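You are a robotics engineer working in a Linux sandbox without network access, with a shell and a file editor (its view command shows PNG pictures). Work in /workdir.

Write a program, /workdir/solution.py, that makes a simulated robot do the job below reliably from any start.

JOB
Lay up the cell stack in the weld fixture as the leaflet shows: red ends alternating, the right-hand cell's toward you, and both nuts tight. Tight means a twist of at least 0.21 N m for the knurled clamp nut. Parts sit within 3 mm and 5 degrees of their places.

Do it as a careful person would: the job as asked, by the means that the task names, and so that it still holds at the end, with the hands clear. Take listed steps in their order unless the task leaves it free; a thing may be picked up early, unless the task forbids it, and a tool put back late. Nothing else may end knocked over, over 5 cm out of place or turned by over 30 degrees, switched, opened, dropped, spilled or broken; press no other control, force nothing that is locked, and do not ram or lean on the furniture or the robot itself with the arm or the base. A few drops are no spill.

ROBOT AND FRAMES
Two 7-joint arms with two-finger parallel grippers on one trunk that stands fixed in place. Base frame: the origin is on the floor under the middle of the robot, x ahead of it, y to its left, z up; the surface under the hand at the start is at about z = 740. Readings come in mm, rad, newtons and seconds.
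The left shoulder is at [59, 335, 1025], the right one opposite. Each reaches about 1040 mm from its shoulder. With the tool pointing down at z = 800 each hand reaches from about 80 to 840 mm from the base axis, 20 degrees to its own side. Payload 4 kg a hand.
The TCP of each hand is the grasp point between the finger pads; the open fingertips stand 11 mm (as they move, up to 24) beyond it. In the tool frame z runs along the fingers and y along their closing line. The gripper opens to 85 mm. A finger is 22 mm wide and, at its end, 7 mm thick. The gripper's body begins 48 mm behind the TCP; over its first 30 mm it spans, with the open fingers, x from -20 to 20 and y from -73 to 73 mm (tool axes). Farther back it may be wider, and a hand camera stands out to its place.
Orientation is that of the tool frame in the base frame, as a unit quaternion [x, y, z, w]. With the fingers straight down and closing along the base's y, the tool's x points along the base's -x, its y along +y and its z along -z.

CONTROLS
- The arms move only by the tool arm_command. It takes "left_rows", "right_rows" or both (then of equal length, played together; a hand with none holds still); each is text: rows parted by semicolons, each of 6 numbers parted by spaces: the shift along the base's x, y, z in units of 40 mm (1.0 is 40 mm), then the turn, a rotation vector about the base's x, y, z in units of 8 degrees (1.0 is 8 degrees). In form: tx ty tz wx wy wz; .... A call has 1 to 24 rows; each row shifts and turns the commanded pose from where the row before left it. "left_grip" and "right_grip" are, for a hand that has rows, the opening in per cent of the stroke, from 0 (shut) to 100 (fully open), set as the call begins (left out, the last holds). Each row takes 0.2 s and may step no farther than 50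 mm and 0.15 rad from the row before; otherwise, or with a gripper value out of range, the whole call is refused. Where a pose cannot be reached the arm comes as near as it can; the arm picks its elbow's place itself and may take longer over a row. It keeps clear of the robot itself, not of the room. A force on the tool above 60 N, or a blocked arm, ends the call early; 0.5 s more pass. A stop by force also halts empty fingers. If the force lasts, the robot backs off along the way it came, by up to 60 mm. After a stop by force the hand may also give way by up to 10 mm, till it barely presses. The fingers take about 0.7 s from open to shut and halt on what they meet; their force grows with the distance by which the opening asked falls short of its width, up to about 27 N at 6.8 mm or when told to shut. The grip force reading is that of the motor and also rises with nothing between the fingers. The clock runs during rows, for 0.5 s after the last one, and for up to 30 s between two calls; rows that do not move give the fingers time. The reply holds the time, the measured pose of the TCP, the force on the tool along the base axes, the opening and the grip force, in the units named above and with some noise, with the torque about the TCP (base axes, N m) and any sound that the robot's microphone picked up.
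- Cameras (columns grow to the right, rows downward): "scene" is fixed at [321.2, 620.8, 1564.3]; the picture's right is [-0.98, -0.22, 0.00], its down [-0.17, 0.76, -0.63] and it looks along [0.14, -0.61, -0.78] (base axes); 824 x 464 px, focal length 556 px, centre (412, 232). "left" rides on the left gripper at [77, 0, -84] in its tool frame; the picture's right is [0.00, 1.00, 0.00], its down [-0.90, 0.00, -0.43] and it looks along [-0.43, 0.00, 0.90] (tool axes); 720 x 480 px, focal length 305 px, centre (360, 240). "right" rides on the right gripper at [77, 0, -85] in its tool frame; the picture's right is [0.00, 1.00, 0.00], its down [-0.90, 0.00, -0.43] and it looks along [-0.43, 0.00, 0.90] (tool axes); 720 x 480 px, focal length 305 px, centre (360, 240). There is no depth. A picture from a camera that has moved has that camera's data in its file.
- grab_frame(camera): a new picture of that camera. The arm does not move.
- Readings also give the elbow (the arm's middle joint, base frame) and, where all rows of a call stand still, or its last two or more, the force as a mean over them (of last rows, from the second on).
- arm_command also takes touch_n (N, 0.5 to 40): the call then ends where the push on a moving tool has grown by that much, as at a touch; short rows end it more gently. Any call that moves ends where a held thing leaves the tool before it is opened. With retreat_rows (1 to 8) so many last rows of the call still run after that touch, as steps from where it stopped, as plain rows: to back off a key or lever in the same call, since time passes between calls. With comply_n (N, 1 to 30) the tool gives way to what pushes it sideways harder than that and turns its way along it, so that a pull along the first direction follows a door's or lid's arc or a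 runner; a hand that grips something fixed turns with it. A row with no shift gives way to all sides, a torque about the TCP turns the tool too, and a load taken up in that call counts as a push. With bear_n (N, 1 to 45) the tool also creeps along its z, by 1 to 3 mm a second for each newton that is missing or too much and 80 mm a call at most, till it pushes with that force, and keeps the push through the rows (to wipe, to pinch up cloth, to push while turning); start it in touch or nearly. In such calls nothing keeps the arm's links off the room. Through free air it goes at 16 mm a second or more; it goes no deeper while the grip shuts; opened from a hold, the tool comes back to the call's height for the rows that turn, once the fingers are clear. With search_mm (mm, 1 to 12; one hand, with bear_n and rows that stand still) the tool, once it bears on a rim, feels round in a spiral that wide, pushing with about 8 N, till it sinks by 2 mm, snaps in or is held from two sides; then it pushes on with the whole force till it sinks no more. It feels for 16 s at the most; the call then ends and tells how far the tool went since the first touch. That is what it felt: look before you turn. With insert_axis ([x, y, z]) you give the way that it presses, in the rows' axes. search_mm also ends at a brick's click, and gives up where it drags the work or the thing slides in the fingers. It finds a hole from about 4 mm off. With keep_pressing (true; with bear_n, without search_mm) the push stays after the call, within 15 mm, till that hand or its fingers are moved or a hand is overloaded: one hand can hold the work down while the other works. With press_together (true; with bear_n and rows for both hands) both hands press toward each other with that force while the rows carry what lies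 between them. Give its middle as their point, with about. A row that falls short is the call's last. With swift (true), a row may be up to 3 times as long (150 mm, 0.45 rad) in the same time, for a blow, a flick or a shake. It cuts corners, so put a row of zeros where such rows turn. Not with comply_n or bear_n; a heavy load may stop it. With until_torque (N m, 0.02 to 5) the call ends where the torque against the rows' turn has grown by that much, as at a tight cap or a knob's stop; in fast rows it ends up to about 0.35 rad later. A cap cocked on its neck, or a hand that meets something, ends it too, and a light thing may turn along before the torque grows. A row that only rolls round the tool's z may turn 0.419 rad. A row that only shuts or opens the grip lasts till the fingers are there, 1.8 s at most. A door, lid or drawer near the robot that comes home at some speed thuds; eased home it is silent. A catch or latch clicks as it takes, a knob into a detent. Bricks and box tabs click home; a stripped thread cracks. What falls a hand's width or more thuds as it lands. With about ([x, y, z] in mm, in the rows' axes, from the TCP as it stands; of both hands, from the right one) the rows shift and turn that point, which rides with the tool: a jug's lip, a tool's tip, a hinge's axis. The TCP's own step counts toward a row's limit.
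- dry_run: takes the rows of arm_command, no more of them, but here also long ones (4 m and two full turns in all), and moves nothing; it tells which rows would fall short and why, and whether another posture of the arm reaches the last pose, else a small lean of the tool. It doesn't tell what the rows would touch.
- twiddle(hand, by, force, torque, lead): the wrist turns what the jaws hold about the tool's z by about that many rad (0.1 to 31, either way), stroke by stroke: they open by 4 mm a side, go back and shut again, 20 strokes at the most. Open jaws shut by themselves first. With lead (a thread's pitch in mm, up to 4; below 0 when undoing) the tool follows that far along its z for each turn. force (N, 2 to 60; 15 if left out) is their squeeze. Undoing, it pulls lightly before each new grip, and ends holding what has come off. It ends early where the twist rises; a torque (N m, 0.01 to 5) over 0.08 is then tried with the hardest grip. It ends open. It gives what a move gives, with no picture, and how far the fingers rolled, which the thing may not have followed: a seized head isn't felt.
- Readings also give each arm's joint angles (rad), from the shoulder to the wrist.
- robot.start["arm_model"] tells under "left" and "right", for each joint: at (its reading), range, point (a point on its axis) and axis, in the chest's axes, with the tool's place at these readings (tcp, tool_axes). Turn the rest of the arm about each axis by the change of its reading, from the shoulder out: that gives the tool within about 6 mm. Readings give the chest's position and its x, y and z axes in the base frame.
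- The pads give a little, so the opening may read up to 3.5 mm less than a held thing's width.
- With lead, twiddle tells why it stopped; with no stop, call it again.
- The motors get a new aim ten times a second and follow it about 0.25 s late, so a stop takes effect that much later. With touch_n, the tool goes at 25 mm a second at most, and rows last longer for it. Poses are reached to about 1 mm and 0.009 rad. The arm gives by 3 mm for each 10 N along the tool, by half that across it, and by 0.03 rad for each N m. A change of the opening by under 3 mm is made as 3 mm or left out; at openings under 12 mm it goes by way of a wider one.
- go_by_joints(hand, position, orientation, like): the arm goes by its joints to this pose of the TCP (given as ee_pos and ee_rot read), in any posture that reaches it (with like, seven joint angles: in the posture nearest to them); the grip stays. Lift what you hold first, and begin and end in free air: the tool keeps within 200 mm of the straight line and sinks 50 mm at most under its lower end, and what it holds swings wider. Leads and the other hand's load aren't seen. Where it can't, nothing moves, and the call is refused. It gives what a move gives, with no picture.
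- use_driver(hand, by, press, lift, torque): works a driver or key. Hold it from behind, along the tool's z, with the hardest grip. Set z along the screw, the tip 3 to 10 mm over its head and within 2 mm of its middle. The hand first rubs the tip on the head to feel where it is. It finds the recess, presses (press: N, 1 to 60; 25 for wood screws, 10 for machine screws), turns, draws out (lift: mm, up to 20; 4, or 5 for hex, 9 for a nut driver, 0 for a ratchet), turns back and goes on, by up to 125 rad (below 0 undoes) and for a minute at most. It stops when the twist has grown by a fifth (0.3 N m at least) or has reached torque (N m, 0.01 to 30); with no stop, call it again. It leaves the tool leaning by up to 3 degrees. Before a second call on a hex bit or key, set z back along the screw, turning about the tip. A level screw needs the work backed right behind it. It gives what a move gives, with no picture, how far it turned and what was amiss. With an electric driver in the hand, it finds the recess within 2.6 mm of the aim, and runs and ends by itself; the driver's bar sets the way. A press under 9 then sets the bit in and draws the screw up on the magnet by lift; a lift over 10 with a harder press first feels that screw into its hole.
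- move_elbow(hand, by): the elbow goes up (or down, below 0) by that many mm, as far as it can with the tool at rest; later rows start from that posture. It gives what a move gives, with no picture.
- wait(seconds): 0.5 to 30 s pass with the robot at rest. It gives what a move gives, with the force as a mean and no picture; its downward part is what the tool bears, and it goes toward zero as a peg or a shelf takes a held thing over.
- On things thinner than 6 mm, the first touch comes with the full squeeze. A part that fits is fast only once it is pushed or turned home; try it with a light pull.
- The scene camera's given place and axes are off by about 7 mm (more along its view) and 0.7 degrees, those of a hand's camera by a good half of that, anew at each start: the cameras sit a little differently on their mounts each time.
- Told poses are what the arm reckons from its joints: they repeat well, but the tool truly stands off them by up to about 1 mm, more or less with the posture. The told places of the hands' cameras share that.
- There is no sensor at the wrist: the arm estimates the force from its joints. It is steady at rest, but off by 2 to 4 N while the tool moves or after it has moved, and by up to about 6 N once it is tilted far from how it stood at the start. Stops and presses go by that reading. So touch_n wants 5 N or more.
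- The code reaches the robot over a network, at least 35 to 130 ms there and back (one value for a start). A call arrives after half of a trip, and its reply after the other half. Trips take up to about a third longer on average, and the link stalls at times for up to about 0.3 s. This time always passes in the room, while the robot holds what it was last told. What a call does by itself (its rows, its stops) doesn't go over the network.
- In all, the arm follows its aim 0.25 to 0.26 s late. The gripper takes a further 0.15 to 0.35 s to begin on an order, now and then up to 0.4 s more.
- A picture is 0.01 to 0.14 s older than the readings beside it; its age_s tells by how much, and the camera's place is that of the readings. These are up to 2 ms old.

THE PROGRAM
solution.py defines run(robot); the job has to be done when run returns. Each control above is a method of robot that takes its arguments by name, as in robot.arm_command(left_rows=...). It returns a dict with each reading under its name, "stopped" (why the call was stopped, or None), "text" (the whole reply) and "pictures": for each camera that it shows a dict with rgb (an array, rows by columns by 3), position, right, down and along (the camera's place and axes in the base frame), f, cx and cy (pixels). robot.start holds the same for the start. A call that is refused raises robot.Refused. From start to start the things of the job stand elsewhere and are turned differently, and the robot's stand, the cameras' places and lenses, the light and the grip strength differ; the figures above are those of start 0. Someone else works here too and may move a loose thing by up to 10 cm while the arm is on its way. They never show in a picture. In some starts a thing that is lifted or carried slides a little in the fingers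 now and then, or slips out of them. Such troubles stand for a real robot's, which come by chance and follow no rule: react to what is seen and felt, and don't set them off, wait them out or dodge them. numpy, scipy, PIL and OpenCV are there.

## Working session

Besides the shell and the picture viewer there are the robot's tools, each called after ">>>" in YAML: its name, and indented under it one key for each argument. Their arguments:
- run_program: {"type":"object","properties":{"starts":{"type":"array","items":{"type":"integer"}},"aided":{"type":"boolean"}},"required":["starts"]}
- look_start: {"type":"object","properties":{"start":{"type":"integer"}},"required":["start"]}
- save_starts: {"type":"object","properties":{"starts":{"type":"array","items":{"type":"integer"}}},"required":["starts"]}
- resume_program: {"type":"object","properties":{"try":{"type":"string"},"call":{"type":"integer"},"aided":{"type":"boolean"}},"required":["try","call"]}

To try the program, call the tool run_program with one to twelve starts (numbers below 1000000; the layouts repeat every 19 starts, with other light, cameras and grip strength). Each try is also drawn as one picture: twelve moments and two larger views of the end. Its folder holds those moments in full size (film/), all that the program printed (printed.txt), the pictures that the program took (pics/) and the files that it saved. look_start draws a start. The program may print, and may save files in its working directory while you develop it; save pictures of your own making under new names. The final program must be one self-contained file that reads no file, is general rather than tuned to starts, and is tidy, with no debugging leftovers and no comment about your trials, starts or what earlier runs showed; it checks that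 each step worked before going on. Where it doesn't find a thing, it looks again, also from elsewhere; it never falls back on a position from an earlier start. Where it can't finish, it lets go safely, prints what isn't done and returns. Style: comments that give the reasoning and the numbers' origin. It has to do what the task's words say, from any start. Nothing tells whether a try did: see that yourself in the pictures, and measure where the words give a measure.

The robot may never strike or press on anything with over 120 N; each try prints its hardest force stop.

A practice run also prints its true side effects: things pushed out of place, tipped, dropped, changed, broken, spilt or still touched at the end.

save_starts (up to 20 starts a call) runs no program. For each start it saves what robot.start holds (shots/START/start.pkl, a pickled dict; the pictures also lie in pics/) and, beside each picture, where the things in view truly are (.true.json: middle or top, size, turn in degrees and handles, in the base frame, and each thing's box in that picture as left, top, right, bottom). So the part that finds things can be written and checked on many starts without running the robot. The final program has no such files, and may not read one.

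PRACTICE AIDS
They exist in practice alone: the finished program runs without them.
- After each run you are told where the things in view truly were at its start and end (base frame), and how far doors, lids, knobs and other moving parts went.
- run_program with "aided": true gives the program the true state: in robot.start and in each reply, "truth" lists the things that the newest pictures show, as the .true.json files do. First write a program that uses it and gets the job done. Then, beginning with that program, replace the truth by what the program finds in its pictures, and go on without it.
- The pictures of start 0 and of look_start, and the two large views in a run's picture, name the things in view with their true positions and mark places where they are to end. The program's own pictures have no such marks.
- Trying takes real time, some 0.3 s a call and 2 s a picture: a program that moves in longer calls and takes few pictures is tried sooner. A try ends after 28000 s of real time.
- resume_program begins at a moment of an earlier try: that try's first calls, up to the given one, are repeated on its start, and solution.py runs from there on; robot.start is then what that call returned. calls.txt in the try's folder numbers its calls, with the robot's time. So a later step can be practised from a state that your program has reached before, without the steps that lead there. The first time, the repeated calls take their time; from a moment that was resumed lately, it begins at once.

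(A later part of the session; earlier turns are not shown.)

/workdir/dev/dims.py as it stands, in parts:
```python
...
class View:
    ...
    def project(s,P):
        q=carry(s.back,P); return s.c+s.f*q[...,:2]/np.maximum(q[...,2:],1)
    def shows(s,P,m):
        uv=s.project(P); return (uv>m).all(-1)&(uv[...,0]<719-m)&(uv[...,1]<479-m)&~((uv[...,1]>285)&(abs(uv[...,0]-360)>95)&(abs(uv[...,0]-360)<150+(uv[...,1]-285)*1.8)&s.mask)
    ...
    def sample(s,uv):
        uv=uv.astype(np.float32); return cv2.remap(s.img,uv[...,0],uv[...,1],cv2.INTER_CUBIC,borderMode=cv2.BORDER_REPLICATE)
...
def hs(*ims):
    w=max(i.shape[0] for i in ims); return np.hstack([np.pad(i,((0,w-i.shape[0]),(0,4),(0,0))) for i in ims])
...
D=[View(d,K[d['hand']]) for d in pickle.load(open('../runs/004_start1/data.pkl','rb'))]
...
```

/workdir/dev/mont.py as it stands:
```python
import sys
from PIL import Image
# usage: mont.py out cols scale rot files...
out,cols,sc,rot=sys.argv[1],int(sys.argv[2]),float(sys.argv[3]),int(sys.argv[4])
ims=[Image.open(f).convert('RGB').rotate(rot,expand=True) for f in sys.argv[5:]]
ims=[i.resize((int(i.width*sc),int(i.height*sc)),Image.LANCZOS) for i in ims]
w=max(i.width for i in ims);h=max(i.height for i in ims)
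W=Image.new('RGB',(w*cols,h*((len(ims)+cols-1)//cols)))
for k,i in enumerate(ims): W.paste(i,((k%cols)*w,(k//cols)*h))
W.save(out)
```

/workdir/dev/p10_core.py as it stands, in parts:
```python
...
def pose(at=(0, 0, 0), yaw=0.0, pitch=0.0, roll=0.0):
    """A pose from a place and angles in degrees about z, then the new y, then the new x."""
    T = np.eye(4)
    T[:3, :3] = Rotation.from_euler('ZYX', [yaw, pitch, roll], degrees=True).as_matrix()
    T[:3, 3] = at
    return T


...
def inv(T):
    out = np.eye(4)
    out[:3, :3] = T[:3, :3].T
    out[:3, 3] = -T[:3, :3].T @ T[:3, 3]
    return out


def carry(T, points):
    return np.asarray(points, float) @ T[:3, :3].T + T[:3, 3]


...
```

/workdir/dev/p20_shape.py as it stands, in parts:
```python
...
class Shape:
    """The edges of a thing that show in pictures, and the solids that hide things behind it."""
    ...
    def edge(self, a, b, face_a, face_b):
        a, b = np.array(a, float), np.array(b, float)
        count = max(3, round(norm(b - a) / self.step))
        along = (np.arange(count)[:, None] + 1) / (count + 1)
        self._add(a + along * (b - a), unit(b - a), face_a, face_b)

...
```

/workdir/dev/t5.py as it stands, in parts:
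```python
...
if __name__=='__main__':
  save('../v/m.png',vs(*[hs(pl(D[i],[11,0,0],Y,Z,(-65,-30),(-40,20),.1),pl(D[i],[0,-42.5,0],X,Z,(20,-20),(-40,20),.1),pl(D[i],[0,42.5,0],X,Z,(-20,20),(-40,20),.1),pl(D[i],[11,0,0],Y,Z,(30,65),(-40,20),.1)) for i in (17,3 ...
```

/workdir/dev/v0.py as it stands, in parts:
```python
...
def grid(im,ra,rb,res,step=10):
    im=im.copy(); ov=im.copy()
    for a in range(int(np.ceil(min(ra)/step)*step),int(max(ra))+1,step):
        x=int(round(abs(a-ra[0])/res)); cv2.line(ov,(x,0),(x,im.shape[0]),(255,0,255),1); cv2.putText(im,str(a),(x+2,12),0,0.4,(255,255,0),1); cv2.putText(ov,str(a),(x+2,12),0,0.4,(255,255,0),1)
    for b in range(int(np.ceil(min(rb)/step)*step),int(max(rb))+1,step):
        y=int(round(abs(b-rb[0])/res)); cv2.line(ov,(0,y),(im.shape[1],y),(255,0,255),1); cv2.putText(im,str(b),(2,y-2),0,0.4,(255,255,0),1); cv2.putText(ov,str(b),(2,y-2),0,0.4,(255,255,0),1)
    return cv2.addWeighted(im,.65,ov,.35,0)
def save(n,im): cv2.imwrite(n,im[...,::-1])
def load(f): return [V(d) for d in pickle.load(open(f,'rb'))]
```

>>> run_program:
  starts: [11]

```text
start 11: the program ran to its end; ended at 63 s after 58 calls; force stops 0; side effects: none; picture: runs/005_start11/film.png
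truly, at the start (base frame, mm): prismatic cell middle [682.0, 342.0, 793.0], turned -90.0 degrees; prismatic cell middle [682.0, 284.0, 793.0], turned -90.0 degrees; prismatic cell middle [682.0, 226.0, 793.0], turned -90.0 degrees; prismatic cell middle [682.0, 168.0, 793.0], turned -90.0 degrees; pressure plate middle [692.0, -195.0, 788.0], turned -90.0 degrees; pressure plate middle [692.0, -355.0, 788.0], turned -90.0 degrees; insulating separator middle [692.0, -234.0, 786.0], turned -90.0 degrees; insulating separator middle [692.0, -276.0, 786.0], turned -90.0 degrees; insulating separator middle [692.0, -314.0, 786.0], turned -90.0 degrees; busbar carrier middle [513.0, -312.0, 753.0], turned 91.0 degrees; bridge busbar middle [455.0, 408.0, 750.0], turned 163.0 degrees; bridge busbar middle [488.0, 111.0, 750.0], turned 165.0 degrees; bridge busbar middle [520.0, 459.0, 750.0], turned 75.0 degrees; black pole lug middle [567.0, 157.0, 751.0], turned 94.0 degrees; red pole lug middle [478.0, 199.0, 751.0], turned -55.0 degrees; knurled clamp nut middle [477.0, -32.0, 748.0], turned 78.0 degrees
truly, at the end (base frame, mm): prismatic cell middle [682.0, 342.0, 793.0], turned -90.0 degrees; prismatic cell middle [682.0, 284.0, 793.0], turned -90.0 degrees; prismatic cell middle [682.0, 226.0, 793.0], turned -90.0 degrees; prismatic cell middle [682.0, 168.0, 793.0], turned -90.0 degrees; pressure plate middle [692.0, -195.0, 788.0], turned -90.0 degrees; pressure plate middle [692.0, -355.0, 788.0], turned -90.0 degrees; insulating separator middle [692.0, -234.0, 786.0], turned -90.0 degrees; insulating separator middle [692.0, -276.0, 786.0], turned -90.0 degrees; insulating separator middle [692.0, -314.0, 786.0], turned -90.0 degrees; busbar carrier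 middle [513.0, -312.0, 753.0], turned 91.0 degrees; bridge busbar middle [455.0, 408.0, 750.0], turned 163.0 degrees; bridge busbar middle [488.0, 111.0, 750.0], turned 165.0 degrees; bridge busbar middle [520.0, 459.0, 750.0], turned 75.0 degrees; black pole lug middle [567.0, 157.0, 751.0], turned 94.0 degrees; red pole lug middle [478.0, 199.0, 751.0], turned -55.0 degrees; knurled clamp nut middle [477.0, -32.0, 748.0], turned 78.0 degrees
0.6  3.1] dt 0.80 None
[ 389.1 -170.5  799.7] 0.0
0 0.0 23.3 0.7999999999999972
10 8.0 0.1 1.3999999999999986
20 16.8 0.0 1.1000000000000014
30 26.0 0.1 1.2000000000000028
25 20.7 0.0 0.8999999999999986
50 42.8 0.1 1.3999999999999986
100 85.2 0.1 1.2999999999999972
15 12.8 0.0 1.7000000000000028
[  0.   0. -45.   0.   0.   0.] err [0.1 0.4 9.3] [ 0.   -0.    0.23] F [ 1.9 -0.2  1.4] dt 4.30 stopped in row 19 (right hand): the force on the tool changed by as much as was asked; the commanded pose now lies on the row's line, as far along as the tool got
[ 389.3 -170.1  764.1] t: 52.8
left_ee_pos: [419.7, 187.5, 1111.7]
left_ee_rot: [0.0, 1.0, -0.001, 0.001]
left_wrist_force: [-0.6, -0.9, -0.7]
left_ft_torque: [0.11, -0.17, -0.14]
left_width: 85.2
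left_finger_force: 0.0
left_joint angles: [-0.033, 0.209, -0.517, 1.442, 0.103, 1.517, 2.66]
left_elbow: [144.2, 338.9, 1437.1]
right_ee_pos: [389.3, -170.1, 764.1]
right_ee_rot: [-0.002, 1.0, 0.001, -0.001]
right_wrist_force: [1.9, -0.2, 1.4]
right_ft_torque: [-0.05, -0.18, 0.17]
right_width: 13.3
right_finger_force: 0.1
right_joint angles: [0.293, 0.646, -0.213, 2.117, 0.321, 0.408, 2.386]
right_elbow: [303.0, -263.0, 1361.0]
right joints allow a turn about the tool's z of: [6.283, -1.571]
chest position: [-0.1, -0.3, 1024.9]
chest axes: [[1.0, 0.0, 0.0], [0.0, 1.0, 0.0], [0.0, 0.0, 1.0]]
stopped in row 19 (right hand): the force on the tool changed by as much as was asked; the commanded pose now lies on the row's line, as far along as the tool got
[0. 0. 0. 0. 0. 0.] err [0.1 0.4 9.3] [ 0.   -0.    0.23] F [ 2.2 -0.3  1.1] dt 1.10 None
[ 389.3 -170.1  764.1]
[ 0.  0. 10.  0.  0.  0.] err [0.3 0.1 9.3] [ 0.   -0.    0.23] F [1.8 1.7 0.5] dt 1.00 None
[ 389.5 -170.4  774.1]
[  0.   0. -15.   0.   0.   0.] err [ 0.4  0.1 14.5] [-0.11 -0.    0.23] F [1.  2.  0.8] dt 3.40 stopped in row 14 (right hand): the force on the tool changed by as much as was asked; the commanded pose now lies on the row's line, as far along as the tool got
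[ 389.6 -170.4  764.3]
[0. 0. 0. 0. 0. 0.] err [ 0.5  0.1 14.5] [0.   0.11 0.23] F [1.2 1.8 0.6] dt 1.10 None
[ 389.7 -170.4  764.3]
[ 0.  0. -2.  0.  0.  0.] err [ 0.4  0.1 16.4] [-0.11 -0.    0.23] F [0.1 1.4 5.3] dt 1.60 None
[ 389.6 -170.4  764.2]
[ 0.  0. -2.  0.  0.  0.] err [ 0.4  0.2 18.4] [-0.11 -0.11  0.23] F [-0.8  0.9 10.1] dt 1.50 None
[ 389.6 -170.3  764.2]
[ 0.  0. 20.  0.  0.  0.] err [ 0.4  0.3 14.1] [ 0.   -0.    0.23] F [ 0.4 -0.2 -1.8] dt 0.90 None
[ 389.6 -170.2  779.9]
```

```bash
cd /workdir; head -42 runs/005_start11/printed.txt | cut -c1-150
```

```text
[0. 0. 0. 0. 0. 0.] err [-0.4  0.7  0.7] [-0.11 -0.11  0.  ] F [0.9 1.2 2.3] dt 0.70 None
[0. 0. 0. 0. 0. 0.] err [-0.4  0.7  0.7] [-0.11 -0.11  0.  ] F [0.9 1.2 2.3] dt 0.80 None
[0. 0. 0. 0. 0. 0.] err [-0.4  0.6  0.6] [-0.11 -0.11  0.  ] F [1.  1.3 2.2] dt 0.70 None
[0.  0.3 0.  0.  0.  0. ] err [-0.4  0.4  0.6] [-0.11 -0.11  0.  ] F [0.9 1.2 2.2] dt 0.70 None
[0.  0.3 0.  0.  0.  0. ] err [0.2 1.  0.7] [-0.11 -0.11  0.  ] F [1.9 0.2 2.5] dt 0.80 None
[0.  0.3 0.  0.  0.  0. ] err [0.3 0.6 0.6] [-0.11 -0.11  0.  ] F [1.9 0.1 2.5] dt 0.70 None
[0.  0.3 0.  0.  0.  0. ] err [0.3 0.3 0.7] [-0.11 -0.11  0.  ] F [1.9 0.1 2.5] dt 0.70 None
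[0.  0.3 0.  0.  0.  0. ] err [0.3 0.  0.7] [-0.11 -0.11  0.  ] F [1.9 0.1 2.5] dt 0.80 None
[ 0.  -0.3  0.   0.   0.   0. ] err [0.3 0.3 0.6] [-0.11 -0.11  0.  ] F [1.9 0.2 2.5] dt 0.70 None
[ 0.  -0.3  0.   0.   0.   0. ] err [0.3 0.6 0.7] [-0.11 -0.11  0.  ] F [1.9 0.2 2.4] dt 0.70 None
[ 0.  -0.3  0.   0.   0.   0. ] err [0.3 0.9 0.6] [-0.11 -0.11  0.  ] F [1.9 0.1 2.4] dt 0.80 None
[0.   0.   0.   0.   0.   0.15] err [0.3 0.9 0.6] [-0.11 -0.11 -0.15] F [1.9 0.2 2.4] dt 0.70 None
[0.   0.   0.   0.   0.   0.15] err [0.3 0.9 0.6] [-0.11 -0.11 -0.3 ] F [1.8 0.2 2.5] dt 0.80 None
[0.   0.   0.   0.   0.   0.15] err [0.3 0.8 0.7] [-0.11 -0.12  0.01] F [ 0.7 -0.1  2.4] dt 0.70 None
[0.   0.   0.   0.   0.   0.15] err [0.3 0.9 0.6] [-0.11 -0.12 -0.14] F [ 0.7 -0.2  2.3] dt 0.70 None
[ 0.   0.   0.   0.   0.  -0.2] err [0.3 0.9 0.7] [-0.11 -0.12  0.06] F [ 0.7 -0.2  2.4] dt 0.80 None
[ 0.   0.   0.   0.   0.  -0.2] err [0.3 0.9 0.6] [-0.11 -0.12  0.26] F [ 0.7 -0.2  2.4] dt 0.70 None
[ 0.   0.   0.   0.   0.  -0.2] err [0.2 0.9 0.6] [-0.11 -0.11  0.  ] F [ 0.9 -0.1  1.5] dt 0.80 None
[0.   0.   0.   0.15 0.   0.  ] err [0.3 0.9 0.7] [-0.26 -0.11  0.  ] F [ 0.9 -0.1  1.7] dt 0.70 None
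[0.   0.   0.   0.15 0.   0.  ] err [0.3 0.9 0.6] [-0.41 -0.11  0.  ] F [ 0.9 -0.2  1.6] dt 0.70 None
[0.   0.   0.   0.15 0.   0.  ] err [0.4 0.8 0.7] [-0.11 -0.23 -0.12] F [-0.1 -0.7  1.5] dt 0.80 None
[ 0.    0.    0.   -0.15  0.    0.  ] err [0.3 0.8 0.7] [ 0.04 -0.23 -0.  ] F [ 0.  -0.5  1.6] dt 0.70 None
[ 0.    0.    0.   -0.15  0.    0.  ] err [0.1 0.9 0.6] [-0.26 -0.11  0.  ] F [ 1.  -0.5  0.8] dt 0.80 None
[ 0.    0.    0.   -0.15  0.    0.  ] err [0.  0.8 0.6] [-0.11 -0.11  0.  ] F [ 0.9 -0.4  0.8] dt 0.70 None
[0.5 0.  0.  0.  0.  0. ] err [-0.4  0.8  0.7] [-0.11 -0.11  0.  ] F [ 0.9 -0.4  0.9] dt 0.70 None
[0.5 0.  0.  0.  0.  0. ] err [-0.1  0.5  0.6] [-0.11 -0.11  0.  ] F [0.9 0.1 1.5] dt 0.80 None
[0.5 0.  0.  0.  0.  0. ] err [-0.6  0.5  0.6] [-0.11 -0.11  0.  ] F [0.9 0.  1.4] dt 0.70 None
[  0. 100.   0.   0.   0.   0.] err [-0.2  0.9 -0.3] [-0.34  0.   -0.11] F [ 0.8 -1.6  1.4] dt 1.10 None
[0. 0. 0. 0. 0. 0.] err [-0.3  0.6  0. ] [-0.11 -0.11  0.  ] F [ 0.4 -1.2  0.9] dt 0.80 None
[   0. -100.    0.    0.    0.    0.] err [-0.4  0.5  0.2] [-0.11 -0.11  0.  ] F [ 2.5  0.3 -0.2] dt 1.50 None
[0. 0. 0. 0. 0. 0.] err [-0.3  0.7  0.1] [-0.11 -0.11  0.  ] F [ 2.3  0.2 -0.2] dt 0.70 None
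[  0. 100.   0.   0.   0.   0.] err [-0.1  0.7 -0.2] [-0.34  0.   -0.11] F [1.5 0.7 1.8] dt 1.20 None
[0. 0. 0. 0. 0. 0.] err [-0.1  1.   0.1] [-0.11 -0.11  0.  ] F [1.7 1.6 1.5] dt 0.70 None
[   0. -100.    0.    0.    0.    0.] err [-0.5  0.7  0.2] [-0.11 -0.11  0.  ] F [4.1 1.7 0.7] dt 1.60 None
[0. 0. 0. 0. 0. 0.] err [-0.5  0.8  0.1] [-0.11 -0.11  0.  ] F [4.1 1.7 0.8] dt 0.70 None
[  0.   0. -50.   0.   0.   0.] err [-0.2  0.5 -0.4] [-0.11 -0.    0.  ] F [ 1.7 -0.8  2. ] dt 2.50 None
[ 0.  0. 50.  0.  0.  0.] err [0.  0.7 1.1] [-0.11 -0.11  0.  ] F [ 1.7 -1.3 -0.5] dt 2.60 None
[ 0.  0. -5.  0.  0.  0.] err [0.5 1.1 0.3] [-0.11 -0.11  0.  ] F [ 1.2 -1.1  1. ] dt 0.70 None
[ 0.  0. -5.  0.  0.  0.] err [-0.2  0.9  0.3] [-0.11 -0.11  0.  ] F [ 0.5 -0.6  1.8] dt 0.70 None
[ 0.  0. -5.  0.  0.  0.] err [0.1 0.9 0.6] [-0.11 -0.11  0.  ] F [ 0.4 -0.6  3.1] dt 0.80 None
[ 389.1 -170.5  799.7] 0.0
0 0.0 23.3 0.7999999999999972
```

```bash
cd /workdir/dev
cat > t6.py <<'EOF'
from dims import *
import json
S={}
for n in range(19):
    st=pickle.load(open(f'../shots/{n}/start.pkl','rb'))
    T={}
    for c in ('scene','left','right'):
        for t in json.load(open(f'../shots/{n}/pics/000_{c}.true.json'))['things']: T[(t['name'],tuple(t['centre']))]=t
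    px=[t['centre'] for t in T.values() if t['name']=='pressure plate']; F=np.array([px[0][0]-45,(px[0][1]+px[1][1])/2+261,740])
    for h in('left','right'):
        v=View(dict(pic=st['pictures'][h],hand=h,read=st),np.zeros(6))
        im=v.img[:290].reshape(-1,3); g=(im[:,1]>1.12*im[:,0])&(im[:,1]>1.03*im[:,2]); b=np.median(im[g],0)
        S.setdefault('benchraw',[]).append(b)
        gain=np.array([90,128,107])/b
        def add(k,P,win=0):
            P=np.array(P,float); uv=v.project(P)
            if v.shows(P[None],8)[0] and uv[1]<290: S.setdefault(k,[]).append(v.sample(uv[None,None])[0,0]*gain)
        for p in im[g][::5000]: S.setdefault('bench',[]).append(p*gain)
        add('fix',F+[0,0,14]); add('fix',F+[30,40,14]); add('fix',F+[-30,-40,14]); add('comb',F+[-83,15,62]); add('comb',F+[83,-15,62])
        for t in T.values():
            P=pose([*t['centre'][:2],t['foot_top_z'][0]],t['yaw'])
            if t['name']=='prismatic cell' and t['tilt']==0:
                add('cellgrey',carry(P,[0,17,92])); add('cellA',carry(P,[7,28,92])); add('cellB',carry(P,[7,-28,92])); 
                e=carry(inv(P),v.camera[:3,3])
                if abs(e[0])>90: add('cellside',carry(P,[13*np.sign(e[0]),60,75]))
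            if t['name']=='bridge busbar': add('orange',carry(P,[0,0,20])); add('copper',carry(P,[19,0,2])); add('copper',carry(P,[-19,0,2]))
            if t['name']=='knurled clamp nut': add('brass',carry(P,[9,0,16])); add('brass',carry(P,[-9,0,16]))
            if t['name']=='busbar carrier': add('carrier',carry(P,[0,0,26])); add('carrier',carry(P,[0,28,8]))
            if t['name']=='insulating separator':
                e=carry(inv(P),v.camera[:3,3])
                if abs(e[0])>60: add('sep',carry(P,[2*np.sign(e[0]),0,65]))
            if t['name']=='pressure plate':
                e=carry(inv(P),v.camera[:3,3]); add('platetop',carry(P,[0,-30,84]))
                if abs(e[0])>60: add('plate',carry(P,[4*np.sign(e[0]),0,65]))
for k,a in S.items():
    a=np.array(a)+4; f=np.c_[np.log(a[:,0]/a[:,1]),np.log(a[:,2]/a[:,1]),np.log(a.max(1)/128)]
    print('%-9s %3d'%(k,len(a)),'r/g',np.percentile(f[:,0],[5,25,50,75,95]),'b/g',np.percentile(f[:,1],[5,25,50,75,95]),'v',np.percentile(f[:,2],[5,50,95]))
EOF
python3 t6.py; cd ..; python3 dev/mont.py v/m.png 4 0.66 180 shots/{2,3,4,5,6,7,8,10,12,13,14,15}/pics/000_left.png shots/{5,8,13,15,16,17,18,11}/pics/000_right.png
```

```text
benchraw   38 r/g [-0.34 -0.32 -0.29 -0.27 -0.25] b/g [-0.17 -0.12 -0.1  -0.09 -0.06] v [-0.2   0.02  0.21]
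bench     780 r/g [-0.37 -0.35 -0.34 -0.32 -0.25] b/g [-0.19 -0.18 -0.17 -0.17 -0.13] v [-0.32  0.02  0.13]
fix       100 r/g [-0.37 -0.35 -0.34 -0.31 -0.24] b/g [0.06 0.09 0.1  0.11 0.12] v [-0.14 -0.06  0.02]
comb       48 r/g [-0.06 -0.05 -0.03 -0.03 -0.02] b/g [-0.13 -0.13 -0.12 -0.11 -0.11] v [0.4  0.51 0.57]
cellB      63 r/g [-0.33 -0.17 -0.09 -0.07 -0.05] b/g [-0.04 -0.02  0.    0.14  0.29] v [-0.82 -0.53  0.37]
orange     86 r/g [0.16 0.41 0.45 0.49 0.56] b/g [-0.82 -0.7  -0.63 -0.53 -0.37] v [0.35 0.57 0.69]
copper    177 r/g [-0.08  0.04  0.27  0.35  0.47] b/g [-0.7  -0.44 -0.39 -0.27 -0.09] v [0.12 0.53 0.77]
brass      74 r/g [-0.12 -0.04  0.02  0.06  0.09] b/g [-0.52 -0.48 -0.44 -0.28 -0.06] v [-0.07  0.52  0.69]
platetop   32 r/g [-0.37 -0.13 -0.09 -0.08 -0.01] b/g [-0.4  -0.17 -0.03 -0.01  0.  ] v [-0.7   0.2   0.56]
plate      18 r/g [-0.27 -0.24 -0.09 -0.07 -0.04] b/g [-0.24 -0.17 -0.04 -0.02 -0.01] v [-0.54 -0.37  0.03]
sep        31 r/g [0.01 0.04 0.06 0.08 0.1 ] b/g [-0.87 -0.81 -0.75 -0.62 -0.51] v [-0.73 -0.35  0.3 ]
carrier    52 r/g [-0.12 -0.1  -0.09 -0.09 -0.07] b/g [-0.01 -0.    0.01  0.02  0.04] v [-0.65 -0.43 -0.31]
cellgrey   38 r/g [-0.12 -0.11 -0.1  -0.09 -0.09] b/g [-0.03 -0.02 -0.01 -0.01  0.01] v [0.27 0.32 0.4 ]
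cellA      34 r/g [0.14 0.6  0.84 0.99 1.09] b/g [0.02 0.09 0.15 0.18 0.3 ] v [0.1  0.43 0.55]
cellside   14 r/g [-1.56 -1.03 -0.93 -0.83 -0.3 ] b/g [0.17 0.42 0.46 0.53 0.66] v [-0.34 -0.24 -0.09]
```

View /workdir/v/m.png

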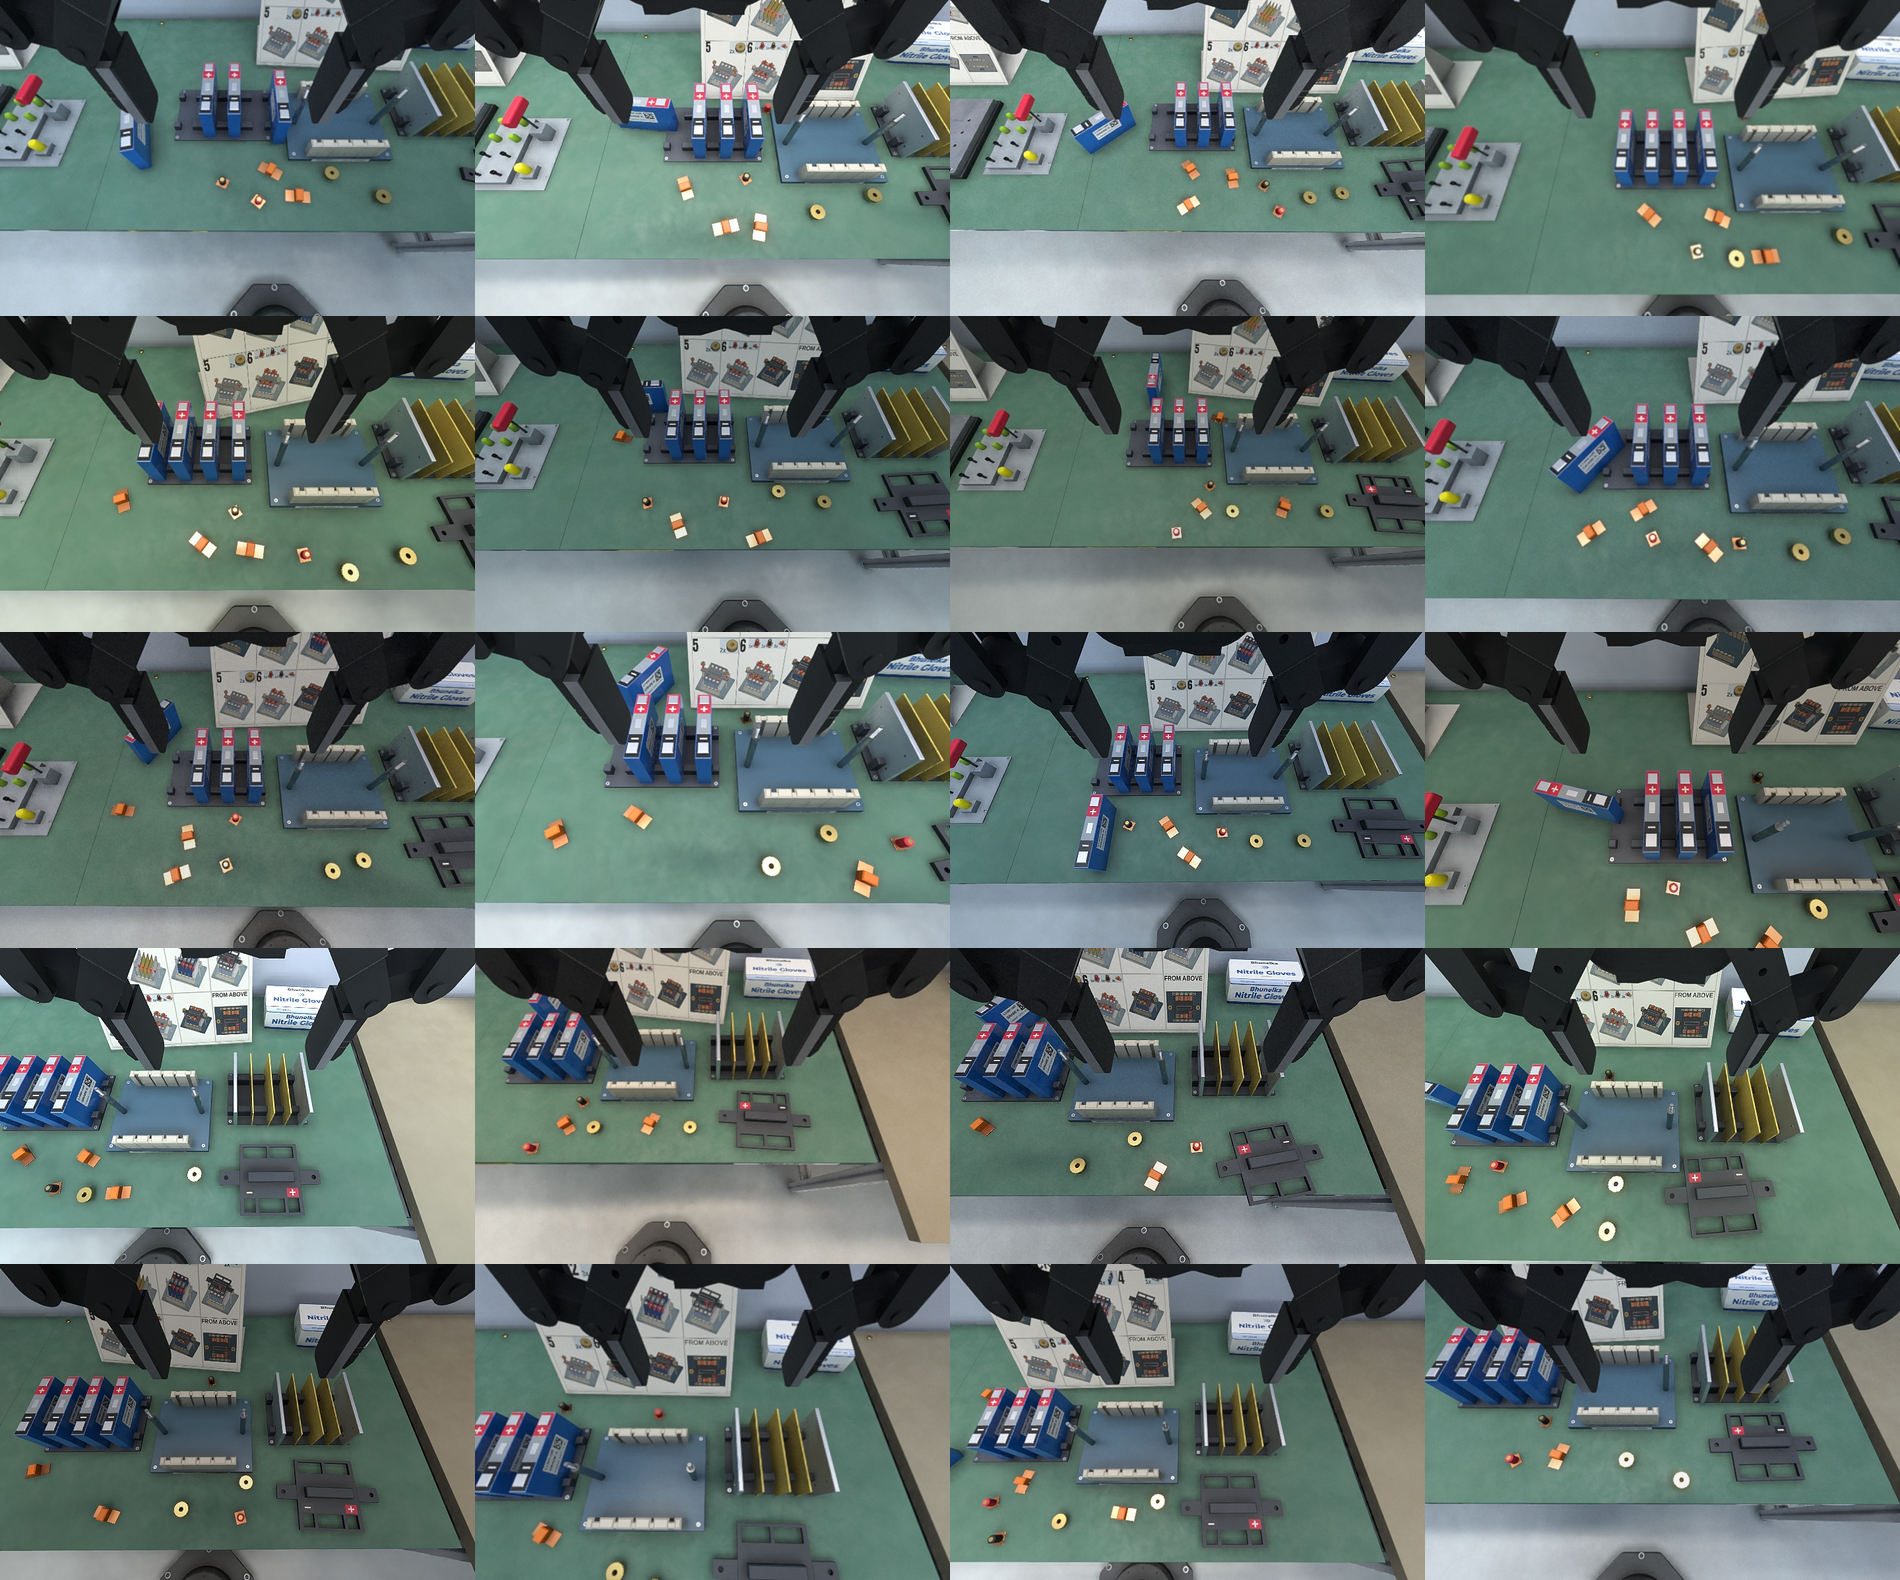

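```bash
cd /workdir/dev; cat > t7.py <<'EOF'
from dims import *
for n in range(19):
    st=pickle.load(open(f'../shots/{n}/start.pkl','rb'))
    o=[]
    for h in('left','right'):
        v=View(dict(pic=st['pictures'][h],hand=h,read=st),np.zeros(6)); m=inv(v.tool)@v.told
        o+=[st[h+'_width'],m[:3,3],Rotation.from_matrix(m[:3,:3]).as_euler('xyz',degrees=True),v.f,v.c]
    print(n,*o)
EOF
python3 t7.py
```

```text
0 85.1 [ 77.4   0.2 -84.8] [-25.62  -0.08  89.98] 305.1 [359.5 239.5] 85.1 [ 77.8   0.4 -83.3] [-25.56  -0.13  89.93] 305.1 [359.5 239.5]
1 85.2 [ 77.2    0.22 -84.8 ] [-25.57   0.06  90.09] 305.1 [359.5 239.5] 85.2 [ 77.33   0.6  -83.85] [-25.47   0.07  90.1 ] 305.1 [359.5 239.5]
2 85.1 [ 76.2   -0.25 -85.4 ] [-25.51  -0.1   89.99] 305.1 [359.5 239.5] 85.1 [ 76.13  -1.19 -83.45] [-25.49  -0.12  89.9 ] 305.1 [359.5 239.5]
3 85.2 [ 76.93  -0.15 -85.05] [-25.46   0.01  89.98] 305.1 [359.5 239.5] 85.2 [ 77.9   0.  -83.5] [-25.51   0.04  89.88] 305.1 [359.5 239.5]
4 85.2 [ 76.24   0.02 -85.  ] [-25.45   0.05  89.98] 305.1 [359.5 239.5] 85.2 [ 75.73  -0.03 -83.85] [-25.4   -0.06  89.88] 305.1 [359.5 239.5]
5 85.2 [ 77.2   0.  -85. ] [-25.46  -0.01  89.96] 305.1 [359.5 239.5] 85.2 [ 77.83   0.9  -83.66] [-25.38  -0.    90.01] 305.1 [359.5 239.5]
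6 85.2 [ 77.07   0.4  -85.15] [-25.55   0.06  89.94] 305.1 [359.5 239.5] 85.2 [ 77.13   1.4  -83.55] [-25.46   0.06  90.  ] 305.1 [359.5 239.5]
7 85.3 [ 77.    0.3 -85. ] [-25.48   0.06  89.96] 305.1 [359.5 239.5] 85.3 [ 76.63   1.17 -83.35] [-25.43  -0.02  89.99] 305.1 [359.5 239.5]
8 85.0 [ 76.9   -0.32 -84.8 ] [-25.53  -0.01  90.01] 305.1 [359.5 239.5] 85.0 [ 77.47  -0.24 -83.81] [-25.43  -0.02  90.13] 305.1 [359.5 239.5]
9 85.1 [ 76.83   0.22 -84.65] [-25.52  -0.04  89.95] 305.1 [359.5 239.5] 85.1 [ 76.7   0.7 -83.8] [-25.54   0.01  90.02] 305.1 [359.5 239.5]
10 85.1 [ 76.8   0.6 -84.9] [-25.44  -0.02  89.98] 305.1 [359.5 239.5] 85.1 [ 76.73   0.67 -83.85] [-25.39  -0.06  89.98] 305.1 [359.5 239.5]
11 85.2 [ 76.53  -0.17 -85.15] [-25.53   0.12  89.97] 305.1 [359.5 239.5] 85.2 [ 76.    0.7 -83.6] [-25.49   0.07  89.98] 305.1 [359.5 239.5]
12 85.2 [ 77.23  -0.13 -85.06] [-25.58  -0.08  90.  ] 305.1 [359.5 239.5] 85.2 [ 77.6   -0.13 -83.9 ] [-25.56  -0.08  90.05] 305.1 [359.5 239.5]
13 85.2 [ 77.    0.5 -85.1] [-25.49   0.03  89.95] 305.1 [359.5 239.5] 85.2 [ 77.13   1.15 -83.25] [-25.51   0.04  90.02] 305.1 [359.5 239.5]
14 85.2 [ 77.2   0.1 -85. ] [-25.52   0.01  89.95] 305.1 [359.5 239.5] 85.2 [ 77.74   1.34 -83.36] [-25.54   0.02  89.95] 305.1 [359.5 239.5]
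15 85.2 [ 76.8   -0.52 -84.6 ] [-25.43  -0.06  89.94] 305.1 [359.5 239.5] 85.2 [ 77.    -0.95 -83.1 ] [-25.5   -0.04  89.94] 305.1 [359.5 239.5]
16 85.3 [ 77.7  -0.3 -84.3] [-25.42   0.    89.91] 305.1 [359.5 239.5] 85.3 [ 76.   -0.8 -83.9] [-25.45   0.04  89.89] 305.1 [359.5 239.5]
17 85.3 [ 76.8    0.42 -85.  ] [-25.4   -0.12  90.07] 305.1 [359.5 239.5] 85.3 [ 75.8   0.3 -83.3] [-25.47  -0.05  90.  ] 305.1 [359.5 239.5]
18 85.2 [ 76.8   0.2 -85. ] [-25.57  -0.03  89.9 ] 305.1 [359.5 239.5] 85.2 [ 76.97   0.63 -83.71] [-25.47  -0.05  89.9 ] 305.1 [359.5 239.5]
```

```bash
cd /workdir; python3 -c "
from PIL import Image
import numpy as np
fs=[f'shots/{n}/pics/000_{h}.png' for n,h in [(15,'right'),(15,'left'),(8,'right'),(9,'right'),(9,'left'),(2,'right'),(1,'right'),(0,'left')]]
W=Image.new('RGB',(1440,4*220))
for k,f in enumerate(fs): W.paste(Image.fromarray((255*(np.array(Image.open(f).convert('RGB'))[260:]/255.)**.6).astype('uint8')),((k%2)*720,(k//2)*220))
W.save('v/m.png')"
```

```text
(no output)
```

View /workdir/v/m.png

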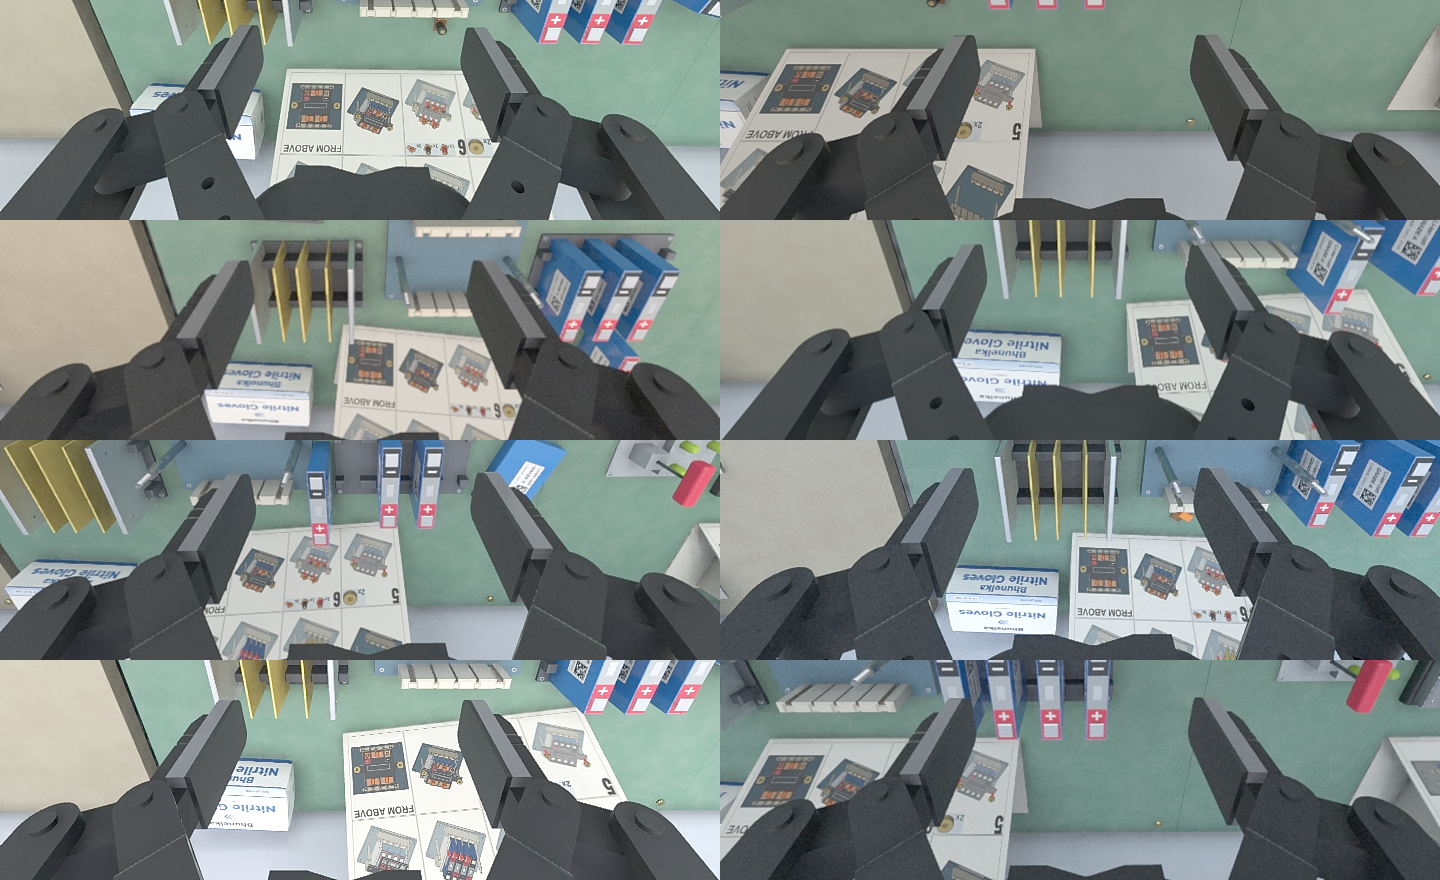

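```bash
cd /workdir/dev; cat > t8.py <<'EOF'
from dims import *
def pl(v,T,a,b,ra,rb,res,o=(0,0,0),step=20):
    A=np.arange(ra[0],ra[1],res*np.sign(ra[1]-ra[0])); B=np.arange(rb[0],rb[1],res*np.sign(rb[1]-rb[0]))
    P=np.array(o,float)+A[None,:,None]*a+B[:,None,None]*b
    uv=v.project(carry(T,P)).astype(np.float32)
    im=cv2.remap(v.rgb,uv[...,0],uv[...,1],cv2.INTER_CUBIC)
    return grid((255*(im/255.)**.6).astype(np.uint8),ra,rb,res,step)
def RT(v):
    T=np.eye(4); T[:3,3]=v.d['read']['right_ee_pos']; T[:3,:3]=Rotation.from_quat(v.d['read']['right_ee_rot']).as_matrix(); return T
ims=[pl(D[i],RT(D[i]),Y,Z,(0,85),(-190,35),.3,step=10) for i in (39,40,41)]+[pl(D[42],RT(D[42]),X,Z,(-70,120),(-190,35),.3,step=10)]
save('../v/m.png',hs(*ims)); print([D[i].d['read']['right_width'] for i in(39,40,41,42)])
def leaf(w,h,t):
    s=Shape(8); up=np.array([math.sin(t/300),0,math.cos(t/300)]); n=np.array([-1.,0,.5])
    s.edge((0,-w,1),(0,w,1),n,n); s.edge(up*h-Y*w,up*h+Y*w,n,n)
    for a in(-1,1): s.edge(Y*a*w,Y*a*w+up*h,n,n)
    return s
def b(i,u,v_,z=741):
    v=D[i]; d=v.camera[:3,:3]@np.r_[(np.array([u,v_])-v.c)/v.f,1]; return v.camera[:3,3]+d*(z-v.camera[2,3])/d[2]
save('../v/m2.png',hs(*[pl(D[i],pose([496.9,-64,740]),Y,X,(420,-520),(420,-300),1.2,step=50) for i in (0,27)]))
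EOF
python3 t8.py
```

```text
[85.2, 25.2, 0.0, 0.0]
```

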